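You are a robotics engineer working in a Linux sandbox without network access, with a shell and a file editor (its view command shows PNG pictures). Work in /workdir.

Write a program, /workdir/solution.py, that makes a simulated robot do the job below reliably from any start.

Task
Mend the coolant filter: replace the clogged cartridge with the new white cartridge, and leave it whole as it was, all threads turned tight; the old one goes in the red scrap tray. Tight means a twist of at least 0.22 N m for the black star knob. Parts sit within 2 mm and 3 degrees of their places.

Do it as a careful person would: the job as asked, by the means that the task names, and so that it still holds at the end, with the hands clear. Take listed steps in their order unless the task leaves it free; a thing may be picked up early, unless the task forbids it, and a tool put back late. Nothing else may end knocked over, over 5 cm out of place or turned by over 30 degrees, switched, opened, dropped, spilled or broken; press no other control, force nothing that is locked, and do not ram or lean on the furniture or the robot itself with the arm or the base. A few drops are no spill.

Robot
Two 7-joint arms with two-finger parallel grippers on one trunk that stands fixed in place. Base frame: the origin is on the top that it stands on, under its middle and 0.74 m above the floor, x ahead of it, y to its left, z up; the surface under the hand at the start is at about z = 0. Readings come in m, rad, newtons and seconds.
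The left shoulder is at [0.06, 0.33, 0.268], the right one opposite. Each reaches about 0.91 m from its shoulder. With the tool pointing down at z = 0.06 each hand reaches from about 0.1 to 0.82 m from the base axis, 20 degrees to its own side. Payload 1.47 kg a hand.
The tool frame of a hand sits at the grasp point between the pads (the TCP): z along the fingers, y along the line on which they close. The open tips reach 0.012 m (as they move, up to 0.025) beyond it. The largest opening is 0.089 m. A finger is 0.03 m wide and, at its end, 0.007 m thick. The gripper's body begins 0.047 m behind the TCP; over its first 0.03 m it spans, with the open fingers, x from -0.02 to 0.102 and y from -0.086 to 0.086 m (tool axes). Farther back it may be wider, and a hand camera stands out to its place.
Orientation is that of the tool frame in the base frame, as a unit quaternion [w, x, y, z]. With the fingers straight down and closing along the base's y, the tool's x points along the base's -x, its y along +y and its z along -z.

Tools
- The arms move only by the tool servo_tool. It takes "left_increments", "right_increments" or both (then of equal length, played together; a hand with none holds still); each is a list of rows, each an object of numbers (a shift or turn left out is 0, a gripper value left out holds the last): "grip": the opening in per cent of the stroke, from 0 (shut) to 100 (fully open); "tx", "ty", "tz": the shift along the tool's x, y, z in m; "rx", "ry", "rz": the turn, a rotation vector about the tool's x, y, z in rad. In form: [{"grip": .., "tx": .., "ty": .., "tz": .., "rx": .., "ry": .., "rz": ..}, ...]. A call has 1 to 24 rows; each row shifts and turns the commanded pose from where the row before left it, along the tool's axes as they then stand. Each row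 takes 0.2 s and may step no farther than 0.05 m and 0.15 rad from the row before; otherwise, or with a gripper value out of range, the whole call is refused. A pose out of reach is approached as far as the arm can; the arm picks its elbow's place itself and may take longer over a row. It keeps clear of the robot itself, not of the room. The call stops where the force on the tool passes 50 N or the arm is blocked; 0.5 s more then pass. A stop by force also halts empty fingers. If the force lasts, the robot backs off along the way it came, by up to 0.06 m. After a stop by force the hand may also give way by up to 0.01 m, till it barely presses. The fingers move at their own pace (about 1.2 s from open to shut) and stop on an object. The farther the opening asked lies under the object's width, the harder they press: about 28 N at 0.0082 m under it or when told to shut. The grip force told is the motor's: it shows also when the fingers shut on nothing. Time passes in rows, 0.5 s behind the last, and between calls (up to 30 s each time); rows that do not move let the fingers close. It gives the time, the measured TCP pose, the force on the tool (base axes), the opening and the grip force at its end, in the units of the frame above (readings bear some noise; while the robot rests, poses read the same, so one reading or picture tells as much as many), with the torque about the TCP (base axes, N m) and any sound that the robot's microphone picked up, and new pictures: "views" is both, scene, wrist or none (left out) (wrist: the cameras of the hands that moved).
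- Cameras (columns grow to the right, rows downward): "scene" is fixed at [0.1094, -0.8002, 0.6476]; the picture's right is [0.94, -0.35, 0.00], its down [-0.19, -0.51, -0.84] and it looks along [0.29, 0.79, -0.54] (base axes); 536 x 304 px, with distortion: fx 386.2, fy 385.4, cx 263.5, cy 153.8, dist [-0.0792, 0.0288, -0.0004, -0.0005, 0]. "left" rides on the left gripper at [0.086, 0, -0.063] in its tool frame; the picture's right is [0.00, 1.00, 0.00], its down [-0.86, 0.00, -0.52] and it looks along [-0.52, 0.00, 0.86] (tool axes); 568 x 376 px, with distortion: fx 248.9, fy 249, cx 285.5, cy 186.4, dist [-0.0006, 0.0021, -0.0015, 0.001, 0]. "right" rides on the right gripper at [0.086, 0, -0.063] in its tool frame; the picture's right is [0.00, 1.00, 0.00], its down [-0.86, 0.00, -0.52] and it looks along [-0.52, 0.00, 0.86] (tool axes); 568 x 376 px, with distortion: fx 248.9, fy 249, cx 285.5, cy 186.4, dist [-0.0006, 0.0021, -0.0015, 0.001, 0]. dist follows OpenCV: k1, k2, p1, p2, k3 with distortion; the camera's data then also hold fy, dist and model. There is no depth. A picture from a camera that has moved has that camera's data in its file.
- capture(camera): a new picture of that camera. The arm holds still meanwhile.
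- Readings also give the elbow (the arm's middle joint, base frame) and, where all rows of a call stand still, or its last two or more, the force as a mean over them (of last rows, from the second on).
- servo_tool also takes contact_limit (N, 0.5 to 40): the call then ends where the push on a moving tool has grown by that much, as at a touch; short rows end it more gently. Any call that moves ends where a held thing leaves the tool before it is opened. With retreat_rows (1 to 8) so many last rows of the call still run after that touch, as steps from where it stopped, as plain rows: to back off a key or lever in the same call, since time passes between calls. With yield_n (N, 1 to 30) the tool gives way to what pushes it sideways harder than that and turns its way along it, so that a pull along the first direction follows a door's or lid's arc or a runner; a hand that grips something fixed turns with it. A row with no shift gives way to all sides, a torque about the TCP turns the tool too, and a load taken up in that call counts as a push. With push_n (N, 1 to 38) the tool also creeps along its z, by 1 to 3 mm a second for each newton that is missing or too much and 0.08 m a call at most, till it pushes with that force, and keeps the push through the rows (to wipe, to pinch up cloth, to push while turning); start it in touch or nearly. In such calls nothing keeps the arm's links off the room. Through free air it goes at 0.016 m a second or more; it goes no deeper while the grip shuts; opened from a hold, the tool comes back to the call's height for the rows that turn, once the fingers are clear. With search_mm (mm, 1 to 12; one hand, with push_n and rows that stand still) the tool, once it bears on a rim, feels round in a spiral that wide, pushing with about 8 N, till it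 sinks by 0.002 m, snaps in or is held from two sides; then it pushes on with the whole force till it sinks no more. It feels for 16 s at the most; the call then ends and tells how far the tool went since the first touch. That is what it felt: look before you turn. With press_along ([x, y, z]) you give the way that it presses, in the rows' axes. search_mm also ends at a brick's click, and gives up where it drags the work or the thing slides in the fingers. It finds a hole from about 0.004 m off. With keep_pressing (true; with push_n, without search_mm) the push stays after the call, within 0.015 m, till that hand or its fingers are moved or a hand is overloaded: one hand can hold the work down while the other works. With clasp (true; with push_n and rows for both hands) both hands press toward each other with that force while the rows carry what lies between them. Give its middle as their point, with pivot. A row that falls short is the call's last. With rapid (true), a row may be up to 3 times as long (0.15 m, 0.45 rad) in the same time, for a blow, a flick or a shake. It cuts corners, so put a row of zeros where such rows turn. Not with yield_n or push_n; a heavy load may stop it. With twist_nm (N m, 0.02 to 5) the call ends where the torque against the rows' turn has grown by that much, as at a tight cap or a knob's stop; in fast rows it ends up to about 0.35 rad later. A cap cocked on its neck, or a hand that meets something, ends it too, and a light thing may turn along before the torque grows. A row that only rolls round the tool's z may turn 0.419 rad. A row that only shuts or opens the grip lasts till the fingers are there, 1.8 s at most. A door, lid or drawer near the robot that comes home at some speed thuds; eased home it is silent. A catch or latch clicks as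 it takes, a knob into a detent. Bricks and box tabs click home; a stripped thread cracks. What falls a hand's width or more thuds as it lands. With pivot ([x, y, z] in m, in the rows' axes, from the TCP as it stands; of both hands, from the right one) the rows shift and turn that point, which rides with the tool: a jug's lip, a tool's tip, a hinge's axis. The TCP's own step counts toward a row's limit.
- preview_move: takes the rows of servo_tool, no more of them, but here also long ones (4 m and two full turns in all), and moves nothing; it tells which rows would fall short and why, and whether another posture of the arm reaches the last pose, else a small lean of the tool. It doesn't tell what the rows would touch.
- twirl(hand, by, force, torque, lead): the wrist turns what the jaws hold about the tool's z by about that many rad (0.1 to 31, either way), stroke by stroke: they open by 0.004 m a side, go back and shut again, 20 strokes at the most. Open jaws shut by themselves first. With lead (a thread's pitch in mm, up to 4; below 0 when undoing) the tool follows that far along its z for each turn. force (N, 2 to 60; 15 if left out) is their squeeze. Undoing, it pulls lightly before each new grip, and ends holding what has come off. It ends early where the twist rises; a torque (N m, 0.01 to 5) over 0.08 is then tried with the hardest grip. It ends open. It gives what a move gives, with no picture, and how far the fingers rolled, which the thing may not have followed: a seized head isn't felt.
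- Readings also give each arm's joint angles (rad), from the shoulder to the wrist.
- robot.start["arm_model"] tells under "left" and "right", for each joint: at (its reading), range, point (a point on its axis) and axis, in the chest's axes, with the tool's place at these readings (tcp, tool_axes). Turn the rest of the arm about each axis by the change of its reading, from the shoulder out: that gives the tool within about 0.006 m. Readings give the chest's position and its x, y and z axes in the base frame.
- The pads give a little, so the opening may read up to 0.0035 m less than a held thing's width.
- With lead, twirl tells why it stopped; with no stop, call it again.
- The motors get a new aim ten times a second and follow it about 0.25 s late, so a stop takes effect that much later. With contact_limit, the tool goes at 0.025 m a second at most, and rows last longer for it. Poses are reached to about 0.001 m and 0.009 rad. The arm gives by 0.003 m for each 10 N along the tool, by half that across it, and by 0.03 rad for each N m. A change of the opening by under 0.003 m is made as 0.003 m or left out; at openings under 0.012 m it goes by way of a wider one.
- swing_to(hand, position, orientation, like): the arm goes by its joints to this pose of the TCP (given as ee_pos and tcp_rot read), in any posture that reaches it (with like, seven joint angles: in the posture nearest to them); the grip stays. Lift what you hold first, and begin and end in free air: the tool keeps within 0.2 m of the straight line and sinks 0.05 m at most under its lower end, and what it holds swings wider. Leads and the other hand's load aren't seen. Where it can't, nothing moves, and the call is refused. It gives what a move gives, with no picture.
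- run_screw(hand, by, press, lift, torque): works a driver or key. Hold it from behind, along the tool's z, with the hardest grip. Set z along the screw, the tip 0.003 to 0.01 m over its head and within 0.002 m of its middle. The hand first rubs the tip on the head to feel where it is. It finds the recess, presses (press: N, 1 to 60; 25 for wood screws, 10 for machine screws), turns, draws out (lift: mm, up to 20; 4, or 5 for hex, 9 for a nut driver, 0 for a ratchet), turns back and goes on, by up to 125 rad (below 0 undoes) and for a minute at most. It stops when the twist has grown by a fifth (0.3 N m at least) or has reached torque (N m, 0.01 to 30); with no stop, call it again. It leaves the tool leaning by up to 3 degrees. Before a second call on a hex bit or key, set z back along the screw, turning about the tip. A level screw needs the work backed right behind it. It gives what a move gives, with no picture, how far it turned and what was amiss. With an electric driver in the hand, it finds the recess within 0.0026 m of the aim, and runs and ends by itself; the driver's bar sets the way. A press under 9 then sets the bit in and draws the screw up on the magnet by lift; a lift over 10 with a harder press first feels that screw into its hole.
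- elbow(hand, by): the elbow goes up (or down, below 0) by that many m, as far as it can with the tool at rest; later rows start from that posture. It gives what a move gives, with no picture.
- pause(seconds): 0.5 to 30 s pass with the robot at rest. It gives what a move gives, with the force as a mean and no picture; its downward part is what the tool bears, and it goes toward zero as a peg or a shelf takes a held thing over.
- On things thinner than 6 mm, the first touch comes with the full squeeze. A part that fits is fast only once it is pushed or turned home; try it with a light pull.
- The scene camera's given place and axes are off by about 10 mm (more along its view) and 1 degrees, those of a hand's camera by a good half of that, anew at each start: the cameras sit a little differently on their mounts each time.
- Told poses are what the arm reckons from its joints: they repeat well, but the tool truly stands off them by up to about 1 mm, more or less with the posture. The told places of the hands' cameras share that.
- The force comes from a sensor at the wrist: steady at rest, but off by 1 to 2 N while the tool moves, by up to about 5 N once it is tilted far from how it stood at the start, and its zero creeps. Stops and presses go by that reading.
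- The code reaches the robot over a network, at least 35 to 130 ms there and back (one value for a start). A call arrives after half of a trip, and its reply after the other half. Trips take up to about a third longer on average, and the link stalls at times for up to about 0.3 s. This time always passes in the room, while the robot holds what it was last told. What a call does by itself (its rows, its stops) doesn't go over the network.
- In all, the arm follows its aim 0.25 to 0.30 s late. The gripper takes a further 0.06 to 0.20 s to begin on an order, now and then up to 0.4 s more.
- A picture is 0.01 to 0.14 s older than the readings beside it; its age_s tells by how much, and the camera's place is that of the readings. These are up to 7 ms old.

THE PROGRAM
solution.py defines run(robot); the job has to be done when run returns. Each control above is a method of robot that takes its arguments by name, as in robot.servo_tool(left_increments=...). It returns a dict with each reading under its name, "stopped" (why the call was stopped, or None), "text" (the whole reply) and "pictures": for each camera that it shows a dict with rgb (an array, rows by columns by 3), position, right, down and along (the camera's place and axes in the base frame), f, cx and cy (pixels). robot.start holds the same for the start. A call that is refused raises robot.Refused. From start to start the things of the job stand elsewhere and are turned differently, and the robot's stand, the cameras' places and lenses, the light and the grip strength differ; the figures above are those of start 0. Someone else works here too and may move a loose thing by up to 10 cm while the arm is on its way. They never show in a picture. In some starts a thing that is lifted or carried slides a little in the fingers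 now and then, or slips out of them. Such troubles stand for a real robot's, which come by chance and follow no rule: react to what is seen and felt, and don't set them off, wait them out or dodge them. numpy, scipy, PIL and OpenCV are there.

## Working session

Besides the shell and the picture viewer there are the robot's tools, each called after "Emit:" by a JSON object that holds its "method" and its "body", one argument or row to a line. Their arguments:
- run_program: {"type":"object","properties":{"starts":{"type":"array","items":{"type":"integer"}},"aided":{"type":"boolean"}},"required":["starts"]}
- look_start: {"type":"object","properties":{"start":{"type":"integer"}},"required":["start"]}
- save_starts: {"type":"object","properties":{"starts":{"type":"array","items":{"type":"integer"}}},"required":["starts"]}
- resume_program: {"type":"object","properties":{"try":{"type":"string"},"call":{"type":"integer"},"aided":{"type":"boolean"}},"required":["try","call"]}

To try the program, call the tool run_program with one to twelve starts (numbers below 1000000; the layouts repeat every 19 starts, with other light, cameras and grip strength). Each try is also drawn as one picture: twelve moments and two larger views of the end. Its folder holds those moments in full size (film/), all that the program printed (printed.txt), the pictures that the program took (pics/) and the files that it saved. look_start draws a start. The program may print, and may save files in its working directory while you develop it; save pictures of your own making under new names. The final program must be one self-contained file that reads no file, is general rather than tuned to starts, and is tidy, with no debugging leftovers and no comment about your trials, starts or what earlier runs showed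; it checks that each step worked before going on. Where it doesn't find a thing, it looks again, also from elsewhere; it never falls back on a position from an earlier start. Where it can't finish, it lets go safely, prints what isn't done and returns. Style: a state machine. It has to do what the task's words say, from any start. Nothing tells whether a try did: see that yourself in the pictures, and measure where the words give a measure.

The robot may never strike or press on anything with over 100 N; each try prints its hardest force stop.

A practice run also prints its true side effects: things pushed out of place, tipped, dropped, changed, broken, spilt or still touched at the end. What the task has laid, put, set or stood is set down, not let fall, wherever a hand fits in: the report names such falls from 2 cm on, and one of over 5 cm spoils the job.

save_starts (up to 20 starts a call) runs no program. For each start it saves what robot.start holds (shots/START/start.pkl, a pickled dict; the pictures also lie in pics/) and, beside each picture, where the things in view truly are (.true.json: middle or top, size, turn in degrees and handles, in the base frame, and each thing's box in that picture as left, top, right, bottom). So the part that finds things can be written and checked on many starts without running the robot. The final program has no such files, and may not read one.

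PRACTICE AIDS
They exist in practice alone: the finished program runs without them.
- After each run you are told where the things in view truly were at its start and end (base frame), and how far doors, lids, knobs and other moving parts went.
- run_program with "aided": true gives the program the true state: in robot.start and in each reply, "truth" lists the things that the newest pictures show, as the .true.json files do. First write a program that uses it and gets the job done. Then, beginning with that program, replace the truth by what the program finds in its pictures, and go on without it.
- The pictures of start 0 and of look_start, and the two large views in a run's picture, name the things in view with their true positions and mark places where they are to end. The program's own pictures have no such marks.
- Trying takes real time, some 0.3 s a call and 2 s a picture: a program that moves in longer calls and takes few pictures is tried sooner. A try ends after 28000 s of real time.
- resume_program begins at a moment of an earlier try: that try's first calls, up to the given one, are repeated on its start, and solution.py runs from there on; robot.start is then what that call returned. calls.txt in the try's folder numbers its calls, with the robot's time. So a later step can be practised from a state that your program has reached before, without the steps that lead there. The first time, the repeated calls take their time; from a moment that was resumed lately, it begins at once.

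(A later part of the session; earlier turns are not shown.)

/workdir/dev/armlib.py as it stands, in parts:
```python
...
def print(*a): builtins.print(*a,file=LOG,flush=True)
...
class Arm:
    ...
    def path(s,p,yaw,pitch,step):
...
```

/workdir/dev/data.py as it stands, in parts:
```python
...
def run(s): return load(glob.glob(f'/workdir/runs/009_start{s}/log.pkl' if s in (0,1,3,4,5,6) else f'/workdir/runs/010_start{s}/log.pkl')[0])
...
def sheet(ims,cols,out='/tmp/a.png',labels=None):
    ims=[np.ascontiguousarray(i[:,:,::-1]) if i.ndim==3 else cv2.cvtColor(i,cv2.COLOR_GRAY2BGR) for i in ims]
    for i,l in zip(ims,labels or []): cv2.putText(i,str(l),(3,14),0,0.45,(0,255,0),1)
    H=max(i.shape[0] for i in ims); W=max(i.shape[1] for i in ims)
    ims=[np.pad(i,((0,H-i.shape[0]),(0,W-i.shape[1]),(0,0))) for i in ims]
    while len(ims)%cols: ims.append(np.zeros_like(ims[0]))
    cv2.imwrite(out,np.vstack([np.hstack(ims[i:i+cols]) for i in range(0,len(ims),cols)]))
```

```bash
cd /workdir/dev; cat armlib.py; echo ------; cat e9.py
```

```text
import math, pickle, builtins
LOG=open('full.txt','w')
def print(*a): builtins.print(*a,file=LOG,flush=True)
import numpy as np, cv2
from scipy.spatial.transform import Rotation
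SH=np.array([0.06,-0.33])
def attitude(yaw,pitch=0.0):
    return Rotation.from_euler('z',yaw).as_matrix()@np.diag([-1.,1,-1])@Rotation.from_euler('y',pitch).as_matrix()
def q2R(q): return Rotation.from_quat([q[1],q[2],q[3],q[0]]).as_matrix()
def R2q(R):
    x,y,z,w=Rotation.from_matrix(R).as_quat(); return [float(w),float(x),float(y),float(z)]
def wrap(a): return (a+math.pi)%(2*math.pi)-math.pi
def az(p): return math.atan2(p[1]-SH[1],p[0]-SH[0])
class Arm:
    def __init__(s,robot,side):
        s.robot,s.side=robot,side; s.note(robot.start,1.0); s.n=0
    def note(s,o,gain):
        s.o=o; p=np.array(o[s.side+'_ee_pos']); R=q2R(o[s.side+'_tcp_rot'])
        if gain>=1: s.p,s.R=p,R
        else:
            s.p=s.p+gain*(p-s.p); s.R=s.R@Rotation.from_rotvec(gain*Rotation.from_matrix(s.R.T@R).as_rotvec()).as_matrix()
        s.at=p; s.w=o[s.side+'_width']; s.q=o[s.side+'_joint angles']
        return o
    def angles(s):
        y=s.R[:,1]; yaw=math.atan2(-y[0],y[1])
        guess=az(s.p)-math.pi-s.q[6]
        yaw=guess+wrap(yaw-guess)
        z=attitude(yaw).T@s.R[:,2]
        return yaw,math.atan2(z[0],z[2])
    def path(s,p,yaw,pitch,step):
        y0,p0=s.angles(); d=np.asarray(p,float)-s.p
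        n=max(1,math.ceil(np.linalg.norm(d)/step),math.ceil(math.hypot(yaw-y0,pitch-p0)/0.13))
        rows=[];R=s.R;poses=[]
        for i in range(1,n+1):
            Rn=attitude(y0+(yaw-y0)*i/n,p0+(pitch-p0)*i/n)
            rows.append(dict(zip(('tx','ty','tz','rx','ry','rz'),map(float,np.r_[R.T@d/n,Rotation.from_matrix(R.T@Rn).as_rotvec()]))))
            R=Rn; poses.append((s.p+d*i/n,Rn))
        return rows,poses
    def move(s,p,yaw=None,pitch=0.0,step=0.04,grip=None,**k):
        if yaw is None: yaw=s.angles()[0]
        rows,poses=s.path(p,yaw,pitch,step)
        if grip is not None: rows[0]['grip']=grip
        for i in range(0,len(rows),24):
            o=s.robot.servo_tool(**{s.side+'_increments':rows[i:i+24]},**k)
            s.p,s.R=poses[min(i+24,len(rows))-1]
            miss=np.linalg.norm(np.array(o[s.side+'_ee_pos'])-s.p)
            s.note(o,1.0 if o['stopped'] or miss>0.003 else 0.25)
            if o['stopped'] or miss>0.003:
                print('   move',np.round(p,4),'at',s.at,'F',o[s.side+'_force'],'w',s.w,(o['stopped'] or o['text'].split('chest axes')[1][40:])[:150].replace('\n',' ') if 'changed by as much' not in str(o['stopped']) else 'touch')
                return False
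        return True
    def grip(s,g):
        s.note(s.robot.servo_tool(**{s.side+'_increments':[dict(grip=g)]}),0.1)
------
import math, pickle, builtins
LOG=open('full.txt','w')
def print(*a): builtins.print(*a,file=LOG,flush=True)
import numpy as np, cv2
from scipy.spatial.transform import Rotation
SH=np.array([0.06,-0.33])
def attitude(yaw,pitch=0.0):
    return Rotation.from_euler('z',yaw).as_matrix()@np.diag([-1.,1,-1])@Rotation.from_euler('y',pitch).as_matrix()
def q2R(q): return Rotation.from_quat([q[1],q[2],q[3],q[0]]).as_matrix()
def R2q(R):
    x,y,z,w=Rotation.from_matrix(R).as_quat(); return [float(w),float(x),float(y),float(z)]
def wrap(a): return (a+math.pi)%(2*math.pi)-math.pi
def az(p): return math.atan2(p[1]-SH[1],p[0]-SH[0])
class Arm:
    def __init__(s,robot,side):
        s.robot,s.side=robot,side; s.note(robot.start,1.0); s.n=0
    def note(s,o,gain):
        s.o=o; p=np.array(o[s.side+'_ee_pos']); R=q2R(o[s.side+'_tcp_rot'])
        if gain>=1: s.p,s.R=p,R
        else:
            s.p=s.p+gain*(p-s.p); s.R=s.R@Rotation.from_rotvec(gain*Rotation.from_matrix(s.R.T@R).as_rotvec()).as_matrix()
        s.at=p; s.w=o[s.side+'_width']; s.q=o[s.side+'_joint angles']
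        return o
    def angles(s):
        y=s.R[:,1]; yaw=math.atan2(-y[0],y[1])
        guess=az(s.p)-math.pi-s.q[6]
        yaw=guess+wrap(yaw-guess)
        z=attitude(yaw).T@s.R[:,2]
        return yaw,math.atan2(z[0],z[2])
    def path(s,p,yaw,pitch,step):
        y0,p0=s.angles(); d=np.asarray(p,float)-s.p
        n=max(1,math.ceil(np.linalg.norm(d)/step),math.ceil(math.hypot(yaw-y0,pitch-p0)/0.13))
        rows=[];R=s.R;poses=[]
        for i in range(1,n+1):
            Rn=attitude(y0+(yaw-y0)*i/n,p0+(pitch-p0)*i/n)
            rows.append(dict(zip(('tx','ty','tz','rx','ry','rz'),map(float,np.r_[R.T@d/n,Rotation.from_matrix(R.T@Rn).as_rotvec()]))))
            R=Rn; poses.append((s.p+d*i/n,Rn))
        return rows,poses
    def move(s,p,yaw=None,pitch=0.0,step=0.04,grip=None,**k):
        if yaw is None: yaw=s.angles()[0]
        rows,poses=s.path(p,yaw,pitch,step)
        if grip is not None: rows[0]['grip']=grip
        for i in range(0,len(rows),24):
            o=s.robot.servo_tool(**{s.side+'_increments':rows[i:i+24]},**k)
            s.p,s.R=poses[min(i+24,len(rows))-1]
            miss=np.linalg.norm(np.array(o[s.side+'_ee_pos'])-s.p)
            s.note(o,1.0 if o['stopped'] or miss>0.003 else 0.25)
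            if o['stopped'] or miss>0.003:
                print('   move',np.round(p,4),'at',s.at,'F',o[s.side+'_force'],'w',s.w,(o['stopped'] or o['text'].split('chest axes')[1][40:])[:150].replace('\n',' ') if 'changed by as much' not in str(o['stopped']) else 'touch')
                return False
        return True
    def grip(s,g):
        s.note(s.robot.servo_tool(**{s.side+'_increments':[dict(grip=g)]}),0.1)
def run(robot):
    L=Arm(robot,'left'); A=Arm(robot,'right'); T={}; log=[]
    def upd(o):
        for t in o['truth']:
            n=t['name']; c=np.array(t.get('centre',t.get('top')))
            T[n]=dict(t,c=c)
    upd(robot.start)
    def snap(tag,part=None):
        o=robot.capture(camera='right'); upd(o)
        pic=o['pictures']['right']; pic=dict(pic); pic['rgb']=cv2.imencode('.png',pic['rgb'])[1]
        log.append(dict(tag=tag,pic=pic,truth=o['truth'],state={k:v for k,v in A.o.items() if k not in('pictures','text','truth')}))
        if part:
            t=T[part]; print('%-22s t %.0f'%(tag,A.o['t']),t['centre'],'yaw',t['yaw'],'tilt',t['tilt'],'in tool',(A.R.T@(t['c']-A.at)*1000).round(1),'w',A.w,'' if part in [x['name'] for x in o['truth']] else 'UNSEEN')
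    K,H,Y,O,N='black star knob','blue filter housing','yellow retainer','clogged cartridge','white cartridge'
    HT={K:.023,H:.089,Y:.021,O:.064,N:.064}; GZ={K:.031,H:.078,Y:.0365,O:.066,N:.066}; OP={K:62,H:95,Y:50,O:75,N:75}; W={K:.035,H:.056,Y:.022,O:.042,N:.041}
    SEAT={K:.131,H:.042,Y:.101,O:.042,N:.042}
    class Lost(Exception): pass
    def held(n):
        if A.w<W[n]-0.006:
            snap('lost',n); A.move([A.p[0],A.p[1],0.3],grip=100); snap('lost2',n); robot.capture(camera='scene'); raise Lost(n)
    def tidy():
        if abs(A.q[2])>0.45:
            q=A.q; t=A.o['t']; o=robot.elbow(hand='right',by=0.1); A.note(o,0.5); print('   elbow',round(o['t']-t,1),q,A.q,(A.at-A.p).round(4),o['stopped'])
    def nat(p): return min(0.0,az(p)-0.7)
    def over(p,z,yaw,grip=None,pitch=0.0):
        if A.p[2]<0.235: A.move([A.p[0],A.p[1],0.24],pitch=A.angles()[1])
        A.move([p[0],p[1],max(0.24,z)],yaw,pitch,grip=grip)
        tidy()
        if z<0.24: A.move([p[0],p[1],z],yaw,pitch)
    def pick(n,yaw=None,pitch=0.0):
        for i in range(4):
            c=T[n]['c'].copy(); foot=c[2]-HT[n]/2; y=nat(c) if yaw is None else yaw
            over(c,foot+GZ[n]+0.05,y,OP[n],pitch); snap('hover '+n,n)
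            if np.linalg.norm(T[n]['c']-c)>0.002: print('MOVED',c,T[n]['c']); continue
            A.move([c[0],c[1],foot+GZ[n]],y,pitch,step=0.015); snap('around '+n,n)
            if np.linalg.norm(T[n]['c']-c)>0.002: print('MOVED LATE',c,T[n]['c']); continue
            A.grip(0); snap('gripped '+n,n); held(n); return
    def lift(n,z,pitch=0.0):
        A.move([A.p[0],A.p[1],z],step=0.02,pitch=pitch); snap('lifted '+n,n); held(n)
    def park(n,p,z0=0.0,pitch=0.0):
        over(p,z0+GZ[n]+0.015,nat(p),pitch=pitch); snap('low '+n,n); held(n)
        A.move([p[0],p[1],z0+GZ[n]-0.01],step=0.003,contact_limit=3,pitch=pitch); A.grip(OP[n])
        A.move([p[0],p[1],z0+GZ[n]+0.06],pitch=pitch); snap('parked '+n,n)
    def fit(n):
        z=0.147+GZ[n]
        A.move([A.p[0],A.p[1],max(z+0.02,0.21)],step=0.03); held(n)
        A.move([rod[0],rod[1],max(z+0.02,0.21)],0.0); tidy(); A.move([rod[0],rod[1],z+0.005],step=0.02); snap('above '+n,n); held(n)
        off=T[n]['c']-A.at; off[2]=0
        if np.linalg.norm(off)<0.0012: off*=0
        A.move(np.array([rod[0],rod[1],SEAT[n]+GZ[n]-0.01])-off*1,step=0.004,contact_limit=4) if not off.any() else (A.move(A.p-off),A.move([A.p[0],A.p[1],SEAT[n]+GZ[n]-0.01],step=0.004,contact_limit=4))
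        snap('down '+n,n)
        if n!=K:
            A.grip(OP[n]); A.move([rod[0],rod[1],0.19]); snap('fitted '+n,n)
    def twirl(**k):
        o=robot.twirl(hand='right',**k); A.note(o,1.0); print('   twirl',o['t'],A.at,o['fingers rolled'],o['strokes'],o['stopped'],A.q); return o
    try:
        L.move([0.3,0.55,0.40],L.angles()[0]+wrap(1.3-L.angles()[0]))
        o=robot.swing_to(hand='right',position=[0.27,-0.1,0.38],orientation=R2q(attitude(0)),like=[0.85,-0.5,0,2.0,0,1.5,-2.3]); A.note(o,1.0)
        for yaw in (0,-1.57,-3.14):
            A.move([0.27,-0.1,0.38],yaw,0.35); snap('survey')
        A.move([0.27,-0.1,0.38],-4.3,0.0); snap('survey')
        rod=T[K]['c'][:2].copy()
        for yaw,z in ((-3.14,0.27),(-3.14,0.19),(-1.57,0.19),(0,0.19),(0,0.27)):
            A.move([rod[0],rod[1],z],yaw); snap('calib')
        lf=T['leaflet']; a=math.radians(lf['yaw']); u=np.array([math.cos(a),math.sin(a)])
        obs=[(rod,0.085),(T[N]['c'][:2],0.04),(T['scrap']['c'][:2],0.1)]+[(lf['c'][:2]+u*t,0.11) for t in np.linspace(-.2,.2,9)]
        spots=[]
        for i in range(3):
            best=max(((x,y) for x in np.arange(0.24,0.5,0.01) for y in np.arange(-0.56,0.1,0.01)),key=lambda p:min(0.11,min(np.linalg.norm(p-c)-r for c,r in obs))-0.05*np.linalg.norm(p-rod)-(1 if np.linalg.norm(p-SH)<0.23 else 0))
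            spots.append(np.array(best)); obs.append((spots[-1],0.02))
        print('spots',np.round(spots,2).tolist())
        pick(K,0.0)
        for i in range(6):
            if twirl(by=-31,lead=-1.25)['stopped']: break
        snap('off '+K,K); lift(K,0.21); park(K,spots[0])
        pick(H,0.0); lift(H,0.245); park(H,spots[2])
        pick(Y,0.0); lift(Y,0.21); park(Y,spots[1])
        pick(O,0.0); lift(O,0.235)
        tr=T['scrap']['c'].copy(); over(tr,0.2,0.0); snap('tray '+O,O); held(O)
        if np.linalg.norm(tr-T['scrap']['c'])>0.002: print('TRAY MOVED',tr,T['scrap']['c'])
        tr=T['scrap']['c'].copy(); park(O,tr,0.004)
        c=T[N]['c']; r=np.linalg.norm(c[:2]-SH)
        if r<0.158:
            pick(N,az(c)-math.pi,-0.26); lift(N,0.24,-0.26); park(N,np.array([0.33,-0.3]) if min(np.linalg.norm(q-[0.33,-0.3]) for q in spots)>0.15 else rod+[0.19,0.0],pitch=-0.26); pick(N)
        elif np.hypot(*c[:2])<0.17:
            yaw=math.atan2(c[1],c[0])-math.pi
            if yaw<-4: yaw+=2*math.pi
            pick(N,yaw); d=c/np.hypot(*c[:2]); A.move(A.p+[0,0,0.005]); A.move(A.p+[0.02*d[0],0.02*d[1],0],step=0.01); lift(N,0.24); A.move([rod[0],rod[1],0.24])
        elif r<0.2: pick(N,az(c)-2.6)
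        else: pick(N)
        fit(N); pick(Y); fit(Y); pick(H); fit(H); pick(K); fit(K)
        for i in range(6):
            if twirl(by=31,lead=1.25,torque=0.3)['stopped']: break
        A.move([rod[0],rod[1],0.2]); A.move([rod[0],rod[1],0.2],0.0); snap('end',K); A.move([rod[0],rod[1],0.3])
    except Lost as e: print('LOST',e)
    finally: pickle.dump(log,open('log.pkl','wb'))
    print('done')
```

```bash
cd /workdir/dev; cat dv.py; echo ------; cat data.py; echo -----; cat c2.py; echo -----; cat c8.py
```

```text
from data import *
from vis import *
import vis
np.set_printoptions(precision=4,suppress=True,linewidth=170)
K,H,Y,O,N='black star knob','blue filter housing','yellow retainer','clogged cartridge','white cartridge'
def views(s):
    L=run(s); cam=Camera()
    cam.white=np.median(np.concatenate([r['pic']['rgb'][40:230,150:420].reshape(-1,3) for r in L[:4]]),0)
    T=[]
    for r in L:
        p=r['pic']; Rc=Rotation.from_matrix(np.c_[p['right'],p['down'],p['along']]).as_matrix()
        T.append(Pose(p['position'],Rc)@cam.told.inverse())
    off=np.median([t.p-r['state']['right_ee_pos'] for t,r in zip(T,L)],0)
    V=[]
    for t,r in zip(T,L):
        v=View(cam,r['pic'],Pose(t.p-off,t.R),r['state']['right_width']); v.tag=r['tag']; v.truth={x['name']:x for x in r['truth']}; V.append(v)
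    return cam,V
import pickle
def calibrated(s):
    cam,V=views(s); x=pickle.load(open('/workdir/dev/cal.pkl','rb'))[s]; cam.mount=cam.told.nudged(x[:6]); return cam,V
HT={K:.023,H:.089,Y:.021,O:.064,N:.064}
def SH(n): return {K:vis.KNOB,H:vis.HOUSING,Y:vis.RETAINER,O:vis.CARTRIDGE,N:vis.CARTRIDGE}[n]
def tpose(v,n):
    t=v.truth[n]; return Pose(np.array(t['centre'])-UP*HT[n]/2,turn(UP*math.radians(t['yaw'])))
def draw(v,shape,pose,size=400,label=None,half=None):
    E=outline(shape,pose,v); uv=v.project(pose.outer(np.concatenate([p for _,p in shape.pieces])))
    c=(uv.min(0)+uv.max(0))/2; h=half or max(np.ptp(uv,axis=0).max()/2*1.2,20); k=size/(2*h)
    M=np.array([[k,0,size/2-k*c[0]],[0,k,size/2-k*c[1]]])
    im=cv2.warpAffine(((v.rgb*.45).clip(0,1)**.65*255).astype(np.uint8),M,(size,size),flags=cv2.INTER_CUBIC)
    for tone,P,n in E:
        for q in v.project(P): cv2.circle(im,tuple(np.round((M@np.r_[q,1])*16).astype(int)),16,(0,255,0),-1,cv2.LINE_AA,4)
    if label: cv2.putText(im,label,(3,size-6),0,0.42,(255,0,255),1)
    return im
FLAT=np.eye(6)[[0,1,5]]*[.005,.005,1,1,1,.3]
------
import pickle, glob, cv2, numpy as np
def load(f):
    L=pickle.load(open(f,'rb'))
    for r in L:
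        if r['pic']['rgb'].ndim<3: r['pic']['rgb']=cv2.imdecode(r['pic']['rgb'],1)
    return L
def run(s): return load(glob.glob(f'/workdir/runs/009_start{s}/log.pkl' if s in (0,1,3,4,5,6) else f'/workdir/runs/010_start{s}/log.pkl')[0])
STARTS=[0,1]+list(range(3,19))
def sheet(ims,cols,out='/tmp/a.png',labels=None):
    ims=[np.ascontiguousarray(i[:,:,::-1]) if i.ndim==3 else cv2.cvtColor(i,cv2.COLOR_GRAY2BGR) for i in ims]
    for i,l in zip(ims,labels or []): cv2.putText(i,str(l),(3,14),0,0.45,(0,255,0),1)
    H=max(i.shape[0] for i in ims); W=max(i.shape[1] for i in ims)
    ims=[np.pad(i,((0,H-i.shape[0]),(0,W-i.shape[1]),(0,0))) for i in ims]
    while len(ims)%cols: ims.append(np.zeros_like(ims[0]))
    cv2.imwrite(out,np.vstack([np.hstack(ims[i:i+cols]) for i in range(0,len(ims),cols)]))
-----
from dv import *
import pickle
def ring(v,c0):
    c=np.array(c0,float); a=np.linspace(0,2*np.pi,32,endpoint=False); U=np.c_[np.cos(a),np.sin(a),0*a]
    g=np.stack(np.meshgrid(*[np.arange(-.018,.0181,.0005)]*2,[0]),-1).reshape(-1,3)
    y=v.tone('yellow')
    sc=sample(y,v.project(c+g[:,None]+.0048*U)).clip(None,.5).mean(1)-sample(y,v.project(c+g[:,None]+.009*U)).mean(1)
    c=c+g[sc.argmax()]; r=.0056
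    for it in range(4):
        t=np.linspace(-.002,.002,41)
        P=c+U[:,None]*(r+t)[None,:,None]; uv=v.project(P); n=uv[:,-1]-uv[:,0]; n/=np.linalg.norm(n,axis=1)[:,None]
        k=v.contrast('yellow',uv,n[:,None]); e=t[k.argmax(1)]
        x=np.linalg.lstsq(np.c_[U[:,:2],np.ones(32)],e,rcond=None)[0]; c[:2]+=x[:2]; r+=x[2]
    return c,r
res={}; old=pickle.load(open("cal.pkl","rb"))
for s in STARTS:
    cam,V=views(s); rod=np.r_[V[0].truth[K]['centre'][:2],.154]
    W=V[:11]; obs=[]
    cam.mount=cam.told.nudged(old[s][:6])
    for v in W:
        c,r=ring(v,rod); obs.append(v.project(c))
    def f(x,use,zoom):
        cam.mount=cam.told.nudged(x[:6]); cam.zoom=1+x[8]*zoom
        return np.r_[np.concatenate([(W[i].project(rod+[x[6],x[7],0])-obs[i])/.3 for i in use]),x[:3]/.01,x[3:6]/.01,x[8]/.02]
    for zoom in (0,):
        o=least_squares(f,np.zeros(9),args=(range(11),zoom),x_scale=.001,loss='soft_l1'); x=o.x
        print(s,zoom,(x[:3]*1e3).round(1),np.degrees(x[3:6]).round(2),'rod',(x[6:8]*1e3).round(2),'zoom',x[8].round(4),'rms',(o.fun[:22]*.3).std().round(2),np.abs(o.fun[:22]*.3).max().round(2),round(r*1e3,2),cam.white)
        if zoom==0: res[s]=x
pickle.dump(res,open('cal.pkl','wb'))
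-----
from dv import *
def bare_mask(v):
    rgb=cv2.GaussianBlur(v.rgb,(0,0),1.2); level=rgb.mean(2)
    grey=np.ptp(rgb,axis=2)<0.10*level+0.02
    smooth=np.hypot(*np.gradient(level))<0.035*level
    m=(grey&smooth&(level>.5)&(level<1.45)).astype(np.uint8)
    m=cv2.morphologyEx(m,cv2.MORPH_OPEN,np.ones((5,5)))
    n,lab,st,_=cv2.connectedComponentsWithStats(m,connectivity=4)
    return ((st[:,4]>2500)&(np.arange(n)>0))[lab]
G=table_grid([-.14,-.8],[.8,.5],.005); ims=[]
for s in STARTS:
    cam,V=calibrated(s); seen=np.zeros(G.shape[:2],bool); bare=seen.copy()
    for v in V[:4]:
        sh=v.shows(G); seen|=sh; bare|=sh&(sample(bare_mask(v).astype(np.float32),v.project(G))>.5)
    im=np.zeros(G.shape,np.uint8); im[seen]=(200,60,60); im[bare]=(150,150,150)
    lf=[v.truth['leaflet'] for v in V if 'leaflet' in v.truth][0]
    box=cv2.boxPoints((tuple(lf['centre'][:2]),tuple(lf['size'][:2]),lf['yaw'])); cv2.polylines(im,[np.round((box-[-.14,-.8])/.005)[:,::-1].astype(np.int32)],True,(255,255,0))
    ims.append(cv2.resize(im[::-1,::-1],None,fx=1.4,fy=1.4,interpolation=0))
sheet(ims,5,labels=STARTS)
```

```bash
cd /workdir/dev; cat c5.py; echo -----; cat c6.py; echo -----; cat c9.py; ls ../runs; ls ../runs/010_start7; cat ../runs/010_start7/printed.txt | head -60
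```

```text
from dv import *
GZ={K:.031,H:.078,Y:.0365,O:.066,N:.066}
R={n:[] for n in GZ}; bad=[]
def inhand(n,v,guess):
    Rt=v.tool.R; F=np.zeros((6,6))
    F[0,:3]=Rt[:,0]*.002; F[1,:3]=Rt[:,1]*.0007; F[2,:3]=Rt[:,2]*.004; F[3,3:]=Rt[:,0]*.005; F[4,3:]=Rt[:,1]*.02; F[5,3:]=Rt[:,2]*.2
    for k in (3,4): F[k,:3]=np.cross(F[k,3:],guess.p-v.tool.outer(np.array([0,0,.012])))
    return fit(SH(n),guess,[v],F,(12,8,5,3,2,2))
for s in STARTS:
    cam,V=calibrated(s); ref=None
    for v in V:
        t,_,n=v.tag.partition(' ')
        if t in('gripped','lifted','above','low','off','tray') and n in v.truth and v.opening>.015:
            tp=tpose(v,n)
            if t=='gripped': g=tp
            else: g=v.tool@ref
            p,q=inhand(n,v,g); loc=v.tool.inverse()@p
            if t=='gripped' or t=='off': ref=loc; reft=v.tool.inner(np.array(v.truth[n]['centre']))
            c=v.tool.inner(p.outer(UP*HT[n]/2)); tc=v.tool.inner(np.array(v.truth[n]['centre']))
            e=(c-tc)*1e3; tilt=np.degrees(loc.R[0,2]); R[n].append(np.r_[e,tilt,q])
            d=(loc.p-ref.p)*1e3
            if np.abs(e).max()>1.8 or q<.5 or np.abs(d).max()>.8: print(s,v.tag,'err',e.round(1),'tilt %.1f/%d q %.2f'%(tilt,v.truth[n]['tilt'],q),'slide',d.round(1),'true',((tc-reft)*1e3).round(1))
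for n in R: a=np.array(R[n]); print(n,len(a),a.mean(0).round(2),a.std(0).round(2),a[:,4].min())
-----
from dv import *
import time,sys
def tilt(p): return round(math.degrees(math.acos(np.clip(p.R[2,2],-1,1))))
rows=[]
for s in STARTS[int(sys.argv[1])::2]:
    cam,V=calibrated(s)
    for i,v in enumerate(V):
        t,_,n=v.tag.partition(' ')
        if t in('survey',): n=N
        elif t in('lost','lost2'): n=N if s not in (10,13) else K
        elif t!='hover': continue
        if n not in v.truth: continue
        c=np.array(v.truth[n]['centre'])
        if v.truth[n]['foot_top_z'][0]>.01: continue
        t0=time.time(); F=find(SH(n),v,c+[.02,.02,0],.15 if t=='hover' else .35); dt=time.time()-t0
        good=[(q,p) for q,p in F if np.linalg.norm(SH(n).middle(p)-c)<.008 and abs(tilt(p)-v.truth[n]['tilt'])<12]
        wrongpose=[(q,p) for q,p in F if np.linalg.norm(SH(n).middle(p)-c)<.05 and abs(tilt(p)-v.truth[n]['tilt'])>=12]
        other=[(q,p) for q,p in F if np.linalg.norm(SH(n).middle(p)-c)>=.05]
        f=lambda L:'%.2f/%3d'%(L[0][0],tilt(L[0][1])) if L else '   -    '
        print('%2d %2d %-28s vis %d good %s wrongpose %s other %s %.1fs'%(s,i,v.tag,v.shows(c[None]+UP*HT[n]/2)[0],f(good),f(wrongpose),f(other),dt),SH(n).middle(other[0][1]).round(2) if other else '',flush=True)
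-----
from dv import *
from dataclasses import replace
def tint(v,pose):
    P=pose.outer(rims((20,15),(20,25),(20,35),(20,45)))
    s=v.eye.p-P; rad=pose.inner(P)*[1,1,0]@pose.R.T
    ok=((s*rad).sum(1)>0.15*.02*np.linalg.norm(s,axis=1))&v.shows(P)
    if ok.sum()<10: return np.nan
    c=np.median(sample(v.rgb,v.project(P[ok])),0); return (c[0]-c[2])/(c[0]+c[2])
for s in STARTS:
    cam,V=calibrated(s); rod=np.r_[V[0].truth[K]['centre'][:2],0]+np.r_[pickle.load(open('cal.pkl','rb'))[s][6:8],0]; out=[]
    SEAT={K:.131,H:.042,Y:.101,O:.042,N:.042}
    for v in V:
        t,_,n=v.tag.partition(' ')
        if t=='end': t,n='fitted',K
        if t in('hover','fitted') and v.truth[n]['foot_top_z'][0]>.03:
            sh=SH(n) if n==K else replace(SH(n),marks=[])
            g=Pose(rod+UP*SEAT[n],tpose(v,n).R); F=np.eye(6)[[0,1,2,5]]*[.0001,.0005,.005,1,1,.3]
            p,q=fit(sh,g,[v],F); out.append('%s%s %+.1f %.2f'%(t[0],n.split()[-1][:3],(p.p[2]-SEAT[n])*1e3,q))
    tn=[tint(v,tpose(v,N)) for v in V if v.tag in('survey','hover '+N) and N in v.truth]; to=[tint(v,tpose(v,O)) for v in V if v.tag in('parked '+O,'hover '+O)]
    print(s,' | '.join(out),'tint',np.round([np.nanmin(tn),np.nanmax(tn)],2),np.round(to,2))
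002_start2
003_start2
004_start2
005_start2
006_start2
007_start11
008_start4
009_start0
009_start1
009_start3
009_start4
009_start5
009_start6
010_start10
010_start11
010_start12
010_start13
010_start14
010_start15
010_start16
010_start17
010_start18
010_start7
010_start8
010_start9
011_start7
012_start7
013_start7
014_start7
015_start12
015_start7
calls.txt
film
film.png
full.txt
log.pkl
pics
printed.txt
solution.py
```

View /workdir/start0/pics/000_scene.png

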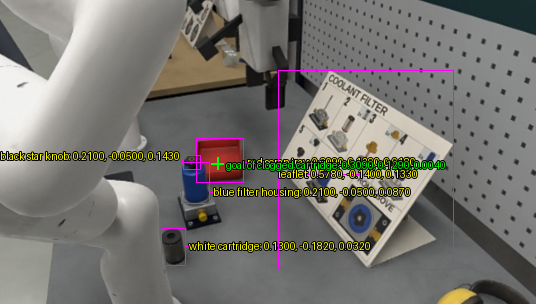

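```bash
cd /workdir/dev; cat > /tmp/s1.py <<'E'
import sys; sys.path.insert(0,'/workdir/dev')
from data import *
ims=[]
for s in (1,7,13):
    L=run(s); ims+=[r['pic']['rgb'] for r in L[:4]]
sheet([cv2.resize(i,None,fx=.8,fy=.8) for i in ims],4)
L=run(7); print([r['tag'] for r in L]); print(L[0]['pic'].keys()); print(L[0]['state'].keys()); print(L[0]['truth'])
E
python /tmp/s1.py; cat ../runs/010_start7/full.txt | head -40
```

```text
['survey', 'survey', 'survey', 'survey', 'calib', 'calib', 'calib', 'calib', 'calib', 'hover black star knob', 'around black star knob', 'gripped black star knob', 'off black star knob', 'lifted black star knob', 'low black star knob', 'parked black star knob', 'hover blue filter housing', 'around blue filter housing', 'gripped blue filter housing', 'lifted blue filter housing', 'low blue filter housing', 'parked blue filter housing', 'hover yellow retainer', 'around yellow retainer', 'gripped yellow retainer', 'lifted yellow retainer', 'low yellow retainer', 'parked yellow retainer', 'hover clogged cartridge', 'around clogged cartridge', 'gripped clogged cartridge', 'lifted clogged cartridge', 'tray clogged cartridge', 'low clogged cartridge', 'parked clogged cartridge', 'hover white cartridge', 'around white cartridge', 'gripped white cartridge', 'above white cartridge', 'down white cartridge', 'fitted white cartridge', 'hover yellow retainer', 'around yellow retainer', 'gripped yellow retainer', 'above yellow retainer', 'down yellow retainer', 'fitted yellow retainer', 'hover blue filter housing', 'around blue filter housing', 'gripped blue filter housing', 'above blue filter housing', 'down blue filter housing', 'fitted blue filter housing', 'hover black star knob', 'around black star knob', 'gripped black star knob', 'above black star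 knob', 'down black star knob', 'end']
dict_keys(['position', 'right', 'down', 'along', 'f', 'cx', 'cy', 'fy', 'dist', 'model', 'age_s', 'rgb'])
dict_keys(['stopped', 't', 'left_ee_pos', 'left_tcp_rot', 'left_force', 'left_wrist_torque', 'left_width', 'left_gripper_force', 'left_joint angles', 'left_elbow', 'right_ee_pos', 'right_tcp_rot', 'right_force', 'right_wrist_torque', 'right_width', 'right_gripper_force', 'right_joint angles', 'right_elbow', "right joints allow a turn about the tool's z of", 'chest position', 'chest axes'])
[{'name': 'white cartridge', 'centre': [0.24, -0.295, 0.032], 'size': [0.042, 0.041, 0.064], 'yaw': 111.0, 'tilt': 0, 'foot_top_z': [0.0, 0.064]}, {'name': 'blue filter housing', 'centre': [0.26, -0.15, 0.087], 'size': [0.056, 0.056, 0.089], 'yaw': -90.0, 'tilt': 0, 'foot_top_z': [0.042, 0.131]}, {'name': 'black star knob', 'centre': [0.26, -0.15, 0.143], 'size': [0.035, 0.033, 0.023], 'yaw': -90.0, 'tilt': 0, 'foot_top_z': [0.131, 0.154]}, {'name': 'scrap', 'top': [0.148, 0.119, 0.004], 'size': [0.164, 0.124], 'yaw': -96.0}, {'name': 'leaflet', 'centre': [0.535, -0.171, 0.133], 'size': [0.42, 0.193, 0.265], 'yaw': -110.0, 'tilt': 0, 'foot_top_z': [0.0, 0.265]}, {'name': 'red scrap tray', 'centre': [0.148, 0.119, 0.018], 'size': [0.17, 0.13, 0.035], 'yaw': -96.0, 'tilt': 0, 'foot_top_z': [0.0, 0.035]}]
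spots [[0.34, 0.03], [0.26, -0.45], [0.35, -0.55]]
hover black star knob  t 34 [0.26, -0.15, 0.143] yaw -90.0 tilt 0 in tool [-0.6 -0.1 69.6] w 0.0548 
around black star knob t 35 [0.26, -0.15, 0.143] yaw -90.0 tilt 0 in tool [ 0.1 -0.1 20.2] w 0.0548 
gripped black star knob t 36 [0.26, -0.15, 0.143] yaw -90.0 tilt 0 in tool [-0.  -0.2 20. ] w 0.0348 
   twirl 100.0 [ 0.2604 -0.1505  0.165 ] -13.963 5 None [1.826, -1.164, -0.949, 2.73, -0.864, 1.417, -3.061]
   twirl 163.7 [ 0.2607 -0.1506  0.1675] -12.566 5 None [1.834, -1.18, -0.953, 2.721, -0.86, 1.431, -3.058]
   twirl 223.4 [ 0.2604 -0.1503  0.1753] -12.566 5 it has come off its thread and is still held [1.913, -1.257, -0.96, 2.691, -0.892, 1.529, -3.005]
off black star knob    t 223 [0.26, -0.15, 0.156] yaw -9.0 tilt 1 in tool [-0.2  0.4 19.3] w 0.0348 
lifted black star knob t 224 [0.259, -0.149, 0.191] yaw -9.0 tilt 1 in tool [-0.5  1.  18.8] w 0.0348 
   elbow 1.2 [2.524, -0.571, -1.375, 2.032, -0.586, 1.286, -1.778] [2.292, -0.23, -1.297, 2.063, -0.244, 1.152, -2.044] [-0.0003 -0.0001 -0.    ] None
low black star knob    t 231 [0.339, 0.03, 0.026] yaw -90.0 tilt 1 in tool [ 1.2  0.  19.8] w 0.0348 
   move [0.34  0.03  0.021] at [0.3409 0.0302 0.0306] F [0.2, 0.1, 0.8] w 0.0348 touch
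parked black star knob t 235 [0.34, 0.031, 0.012] yaw -90.0 tilt 0 in tool [-0.4  1.1 78.9] w 0.0548 
   elbow 1.5 [1.787, -1.086, -0.742, 2.571, -0.646, 1.529, -1.728] [1.091, -0.763, -0.284, 2.615, -0.206, 1.279, -2.196] [-0.0003  0.0001  0.0004] None
hover blue filter housing t 241 [0.26, -0.15, 0.087] yaw -90.0 tilt 0 in tool [-1.1 -0.3 83.5] w 0.0847 
around blue filter housing t 242 [0.26, -0.15, 0.087] yaw -90.0 tilt 0 in tool [-0.1 -0.1 33.9] w 0.0847 
gripped blue filter housing t 245 [0.26, -0.15, 0.087] yaw -90.0 tilt 0 in tool [-0.1  0.  33.4] w 0.056 
lifted blue filter housing t 247 [0.26, -0.15, 0.212] yaw -90.0 tilt 0 in tool [-0.3  0.2 33.8] w 0.056 
   elbow 1.3 [0.445, -0.644, -0.916, 2.337, -0.515, 1.276, -1.991] [-0.115, -0.408, -0.475, 2.363, -0.197, 1.157, -2.271] [ 0.      0.0001 -0.0007] None
low blue filter housing t 252 [0.35, -0.55, 0.057] yaw -165.0 tilt 0 in tool [ 0.4 -0.1 36. ] w 0.056 
   move [ 0.35  -0.55   0.068] at [ 0.3501 -0.5496  0.0807] F [0.0, 0.0, -1.4] w 0.056 touch
parked blue filter housing t 256 [0.35, -0.55, 0.045] yaw -165.0 tilt 0 in tool [-0.3  0.4 92.6] w 0.0844 
hover yellow retainer  t 262 [0.26, -0.15, 0.112] yaw -90.0 tilt 0 in tool [ 1.7  0.9 75.8] w 0.0444 
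around yellow retainer t 263 [0.26, -0.15, 0.112] yaw -90.0 tilt 0 in tool [ 0.7  0.1 26. ] w 0.0444 
gripped yellow retainer t 265 [0.26, -0.15, 0.112] yaw -90.0 tilt 0 in tool [ 1.4  0.2 26.1] w 0.022 
lifted yellow retainer t 266 [0.26, -0.15, 0.184] yaw -90.0 tilt 0 in tool [ 1.3  0.5 25.8] w 0.022 
low yellow retainer    t 272 [0.26, -0.448, 0.026] yaw -146.0 tilt 0 in tool [ 1.7  0.4 25.5] w 0.0212 
   move [ 0.26   -0.45    0.0265] at [ 0.2611 -0.4495  0.0361] F [-0.5, 0.1, 1.4] w 0.0212 touch
parked yellow retainer t 276 [0.261, -0.448, 0.011] yaw -146.0 tilt 0 in tool [ 1.3  1.5 86. ] w 0.0444 
hover clogged cartridge t 283 [0.26, -0.15, 0.074] yaw -90.0 tilt 0 in tool [ 0.7 -0.5 83.9] w 0.0664 
around clogged cartridge t 284 [0.26, -0.15, 0.074] yaw -90.0 tilt 0 in tool [ 1.  -0.8 33.6] w 0.0664 
gripped clogged cartridge t 287 [0.26, -0.149, 0.074] yaw -90.0 tilt 0 in tool [ 0.9  0.3 33.7] w 0.042 
lifted clogged cartridge t 289 [0.26, -0.15, 0.201] yaw -90.0 tilt 0 in tool [ 0.4 -0.  33.9] w 0.042 
   elbow 0.9 [0.754, -0.054, 0.609, 2.058, 0.033, 1.131, -1.791] [0.754, -0.054, 0.609, 2.058, 0.033, 1.131, -1.791] [ 0.0004 -0.0001 -0.0003] None
tray clogged cartridge t 294 [0.147, 0.118, 0.166] yaw -90.0 tilt 0 in tool [ 1.3 -1.1 34.1] w 0.042 
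   elbow 0.8 [0.754, -0.051, 0.613, 2.054, 0.031, 1.133, -1.785] [0.754, -0.051, 0.613, 2.054, 0.031, 1.133, -1.785] [ 0.      0.0003 -0.0002] None
low clogged cartridge  t 299 [0.146, 0.119, 0.051] yaw -90.0 tilt 0 in tool [ 1.8 -0.7 33.6] w 0.042 
   move [0.148 0.119 0.06 ] at [0.1483 0.1202 0.0696] F [0.4, 0.5, 0.8] w 0.042 touch
parked clogged cartridge t 304 [0.147, 0.12, 0.036] yaw -90.0 tilt 0 in tool [ 0.6  1.5 94.9] w 0.0673 
hover white cartridge  t 311 [0.24, -0.295, 0.032] yaw 111.0 tilt 0 in tool [ 0.5 -0.3 85. ] w 0.0673 
```

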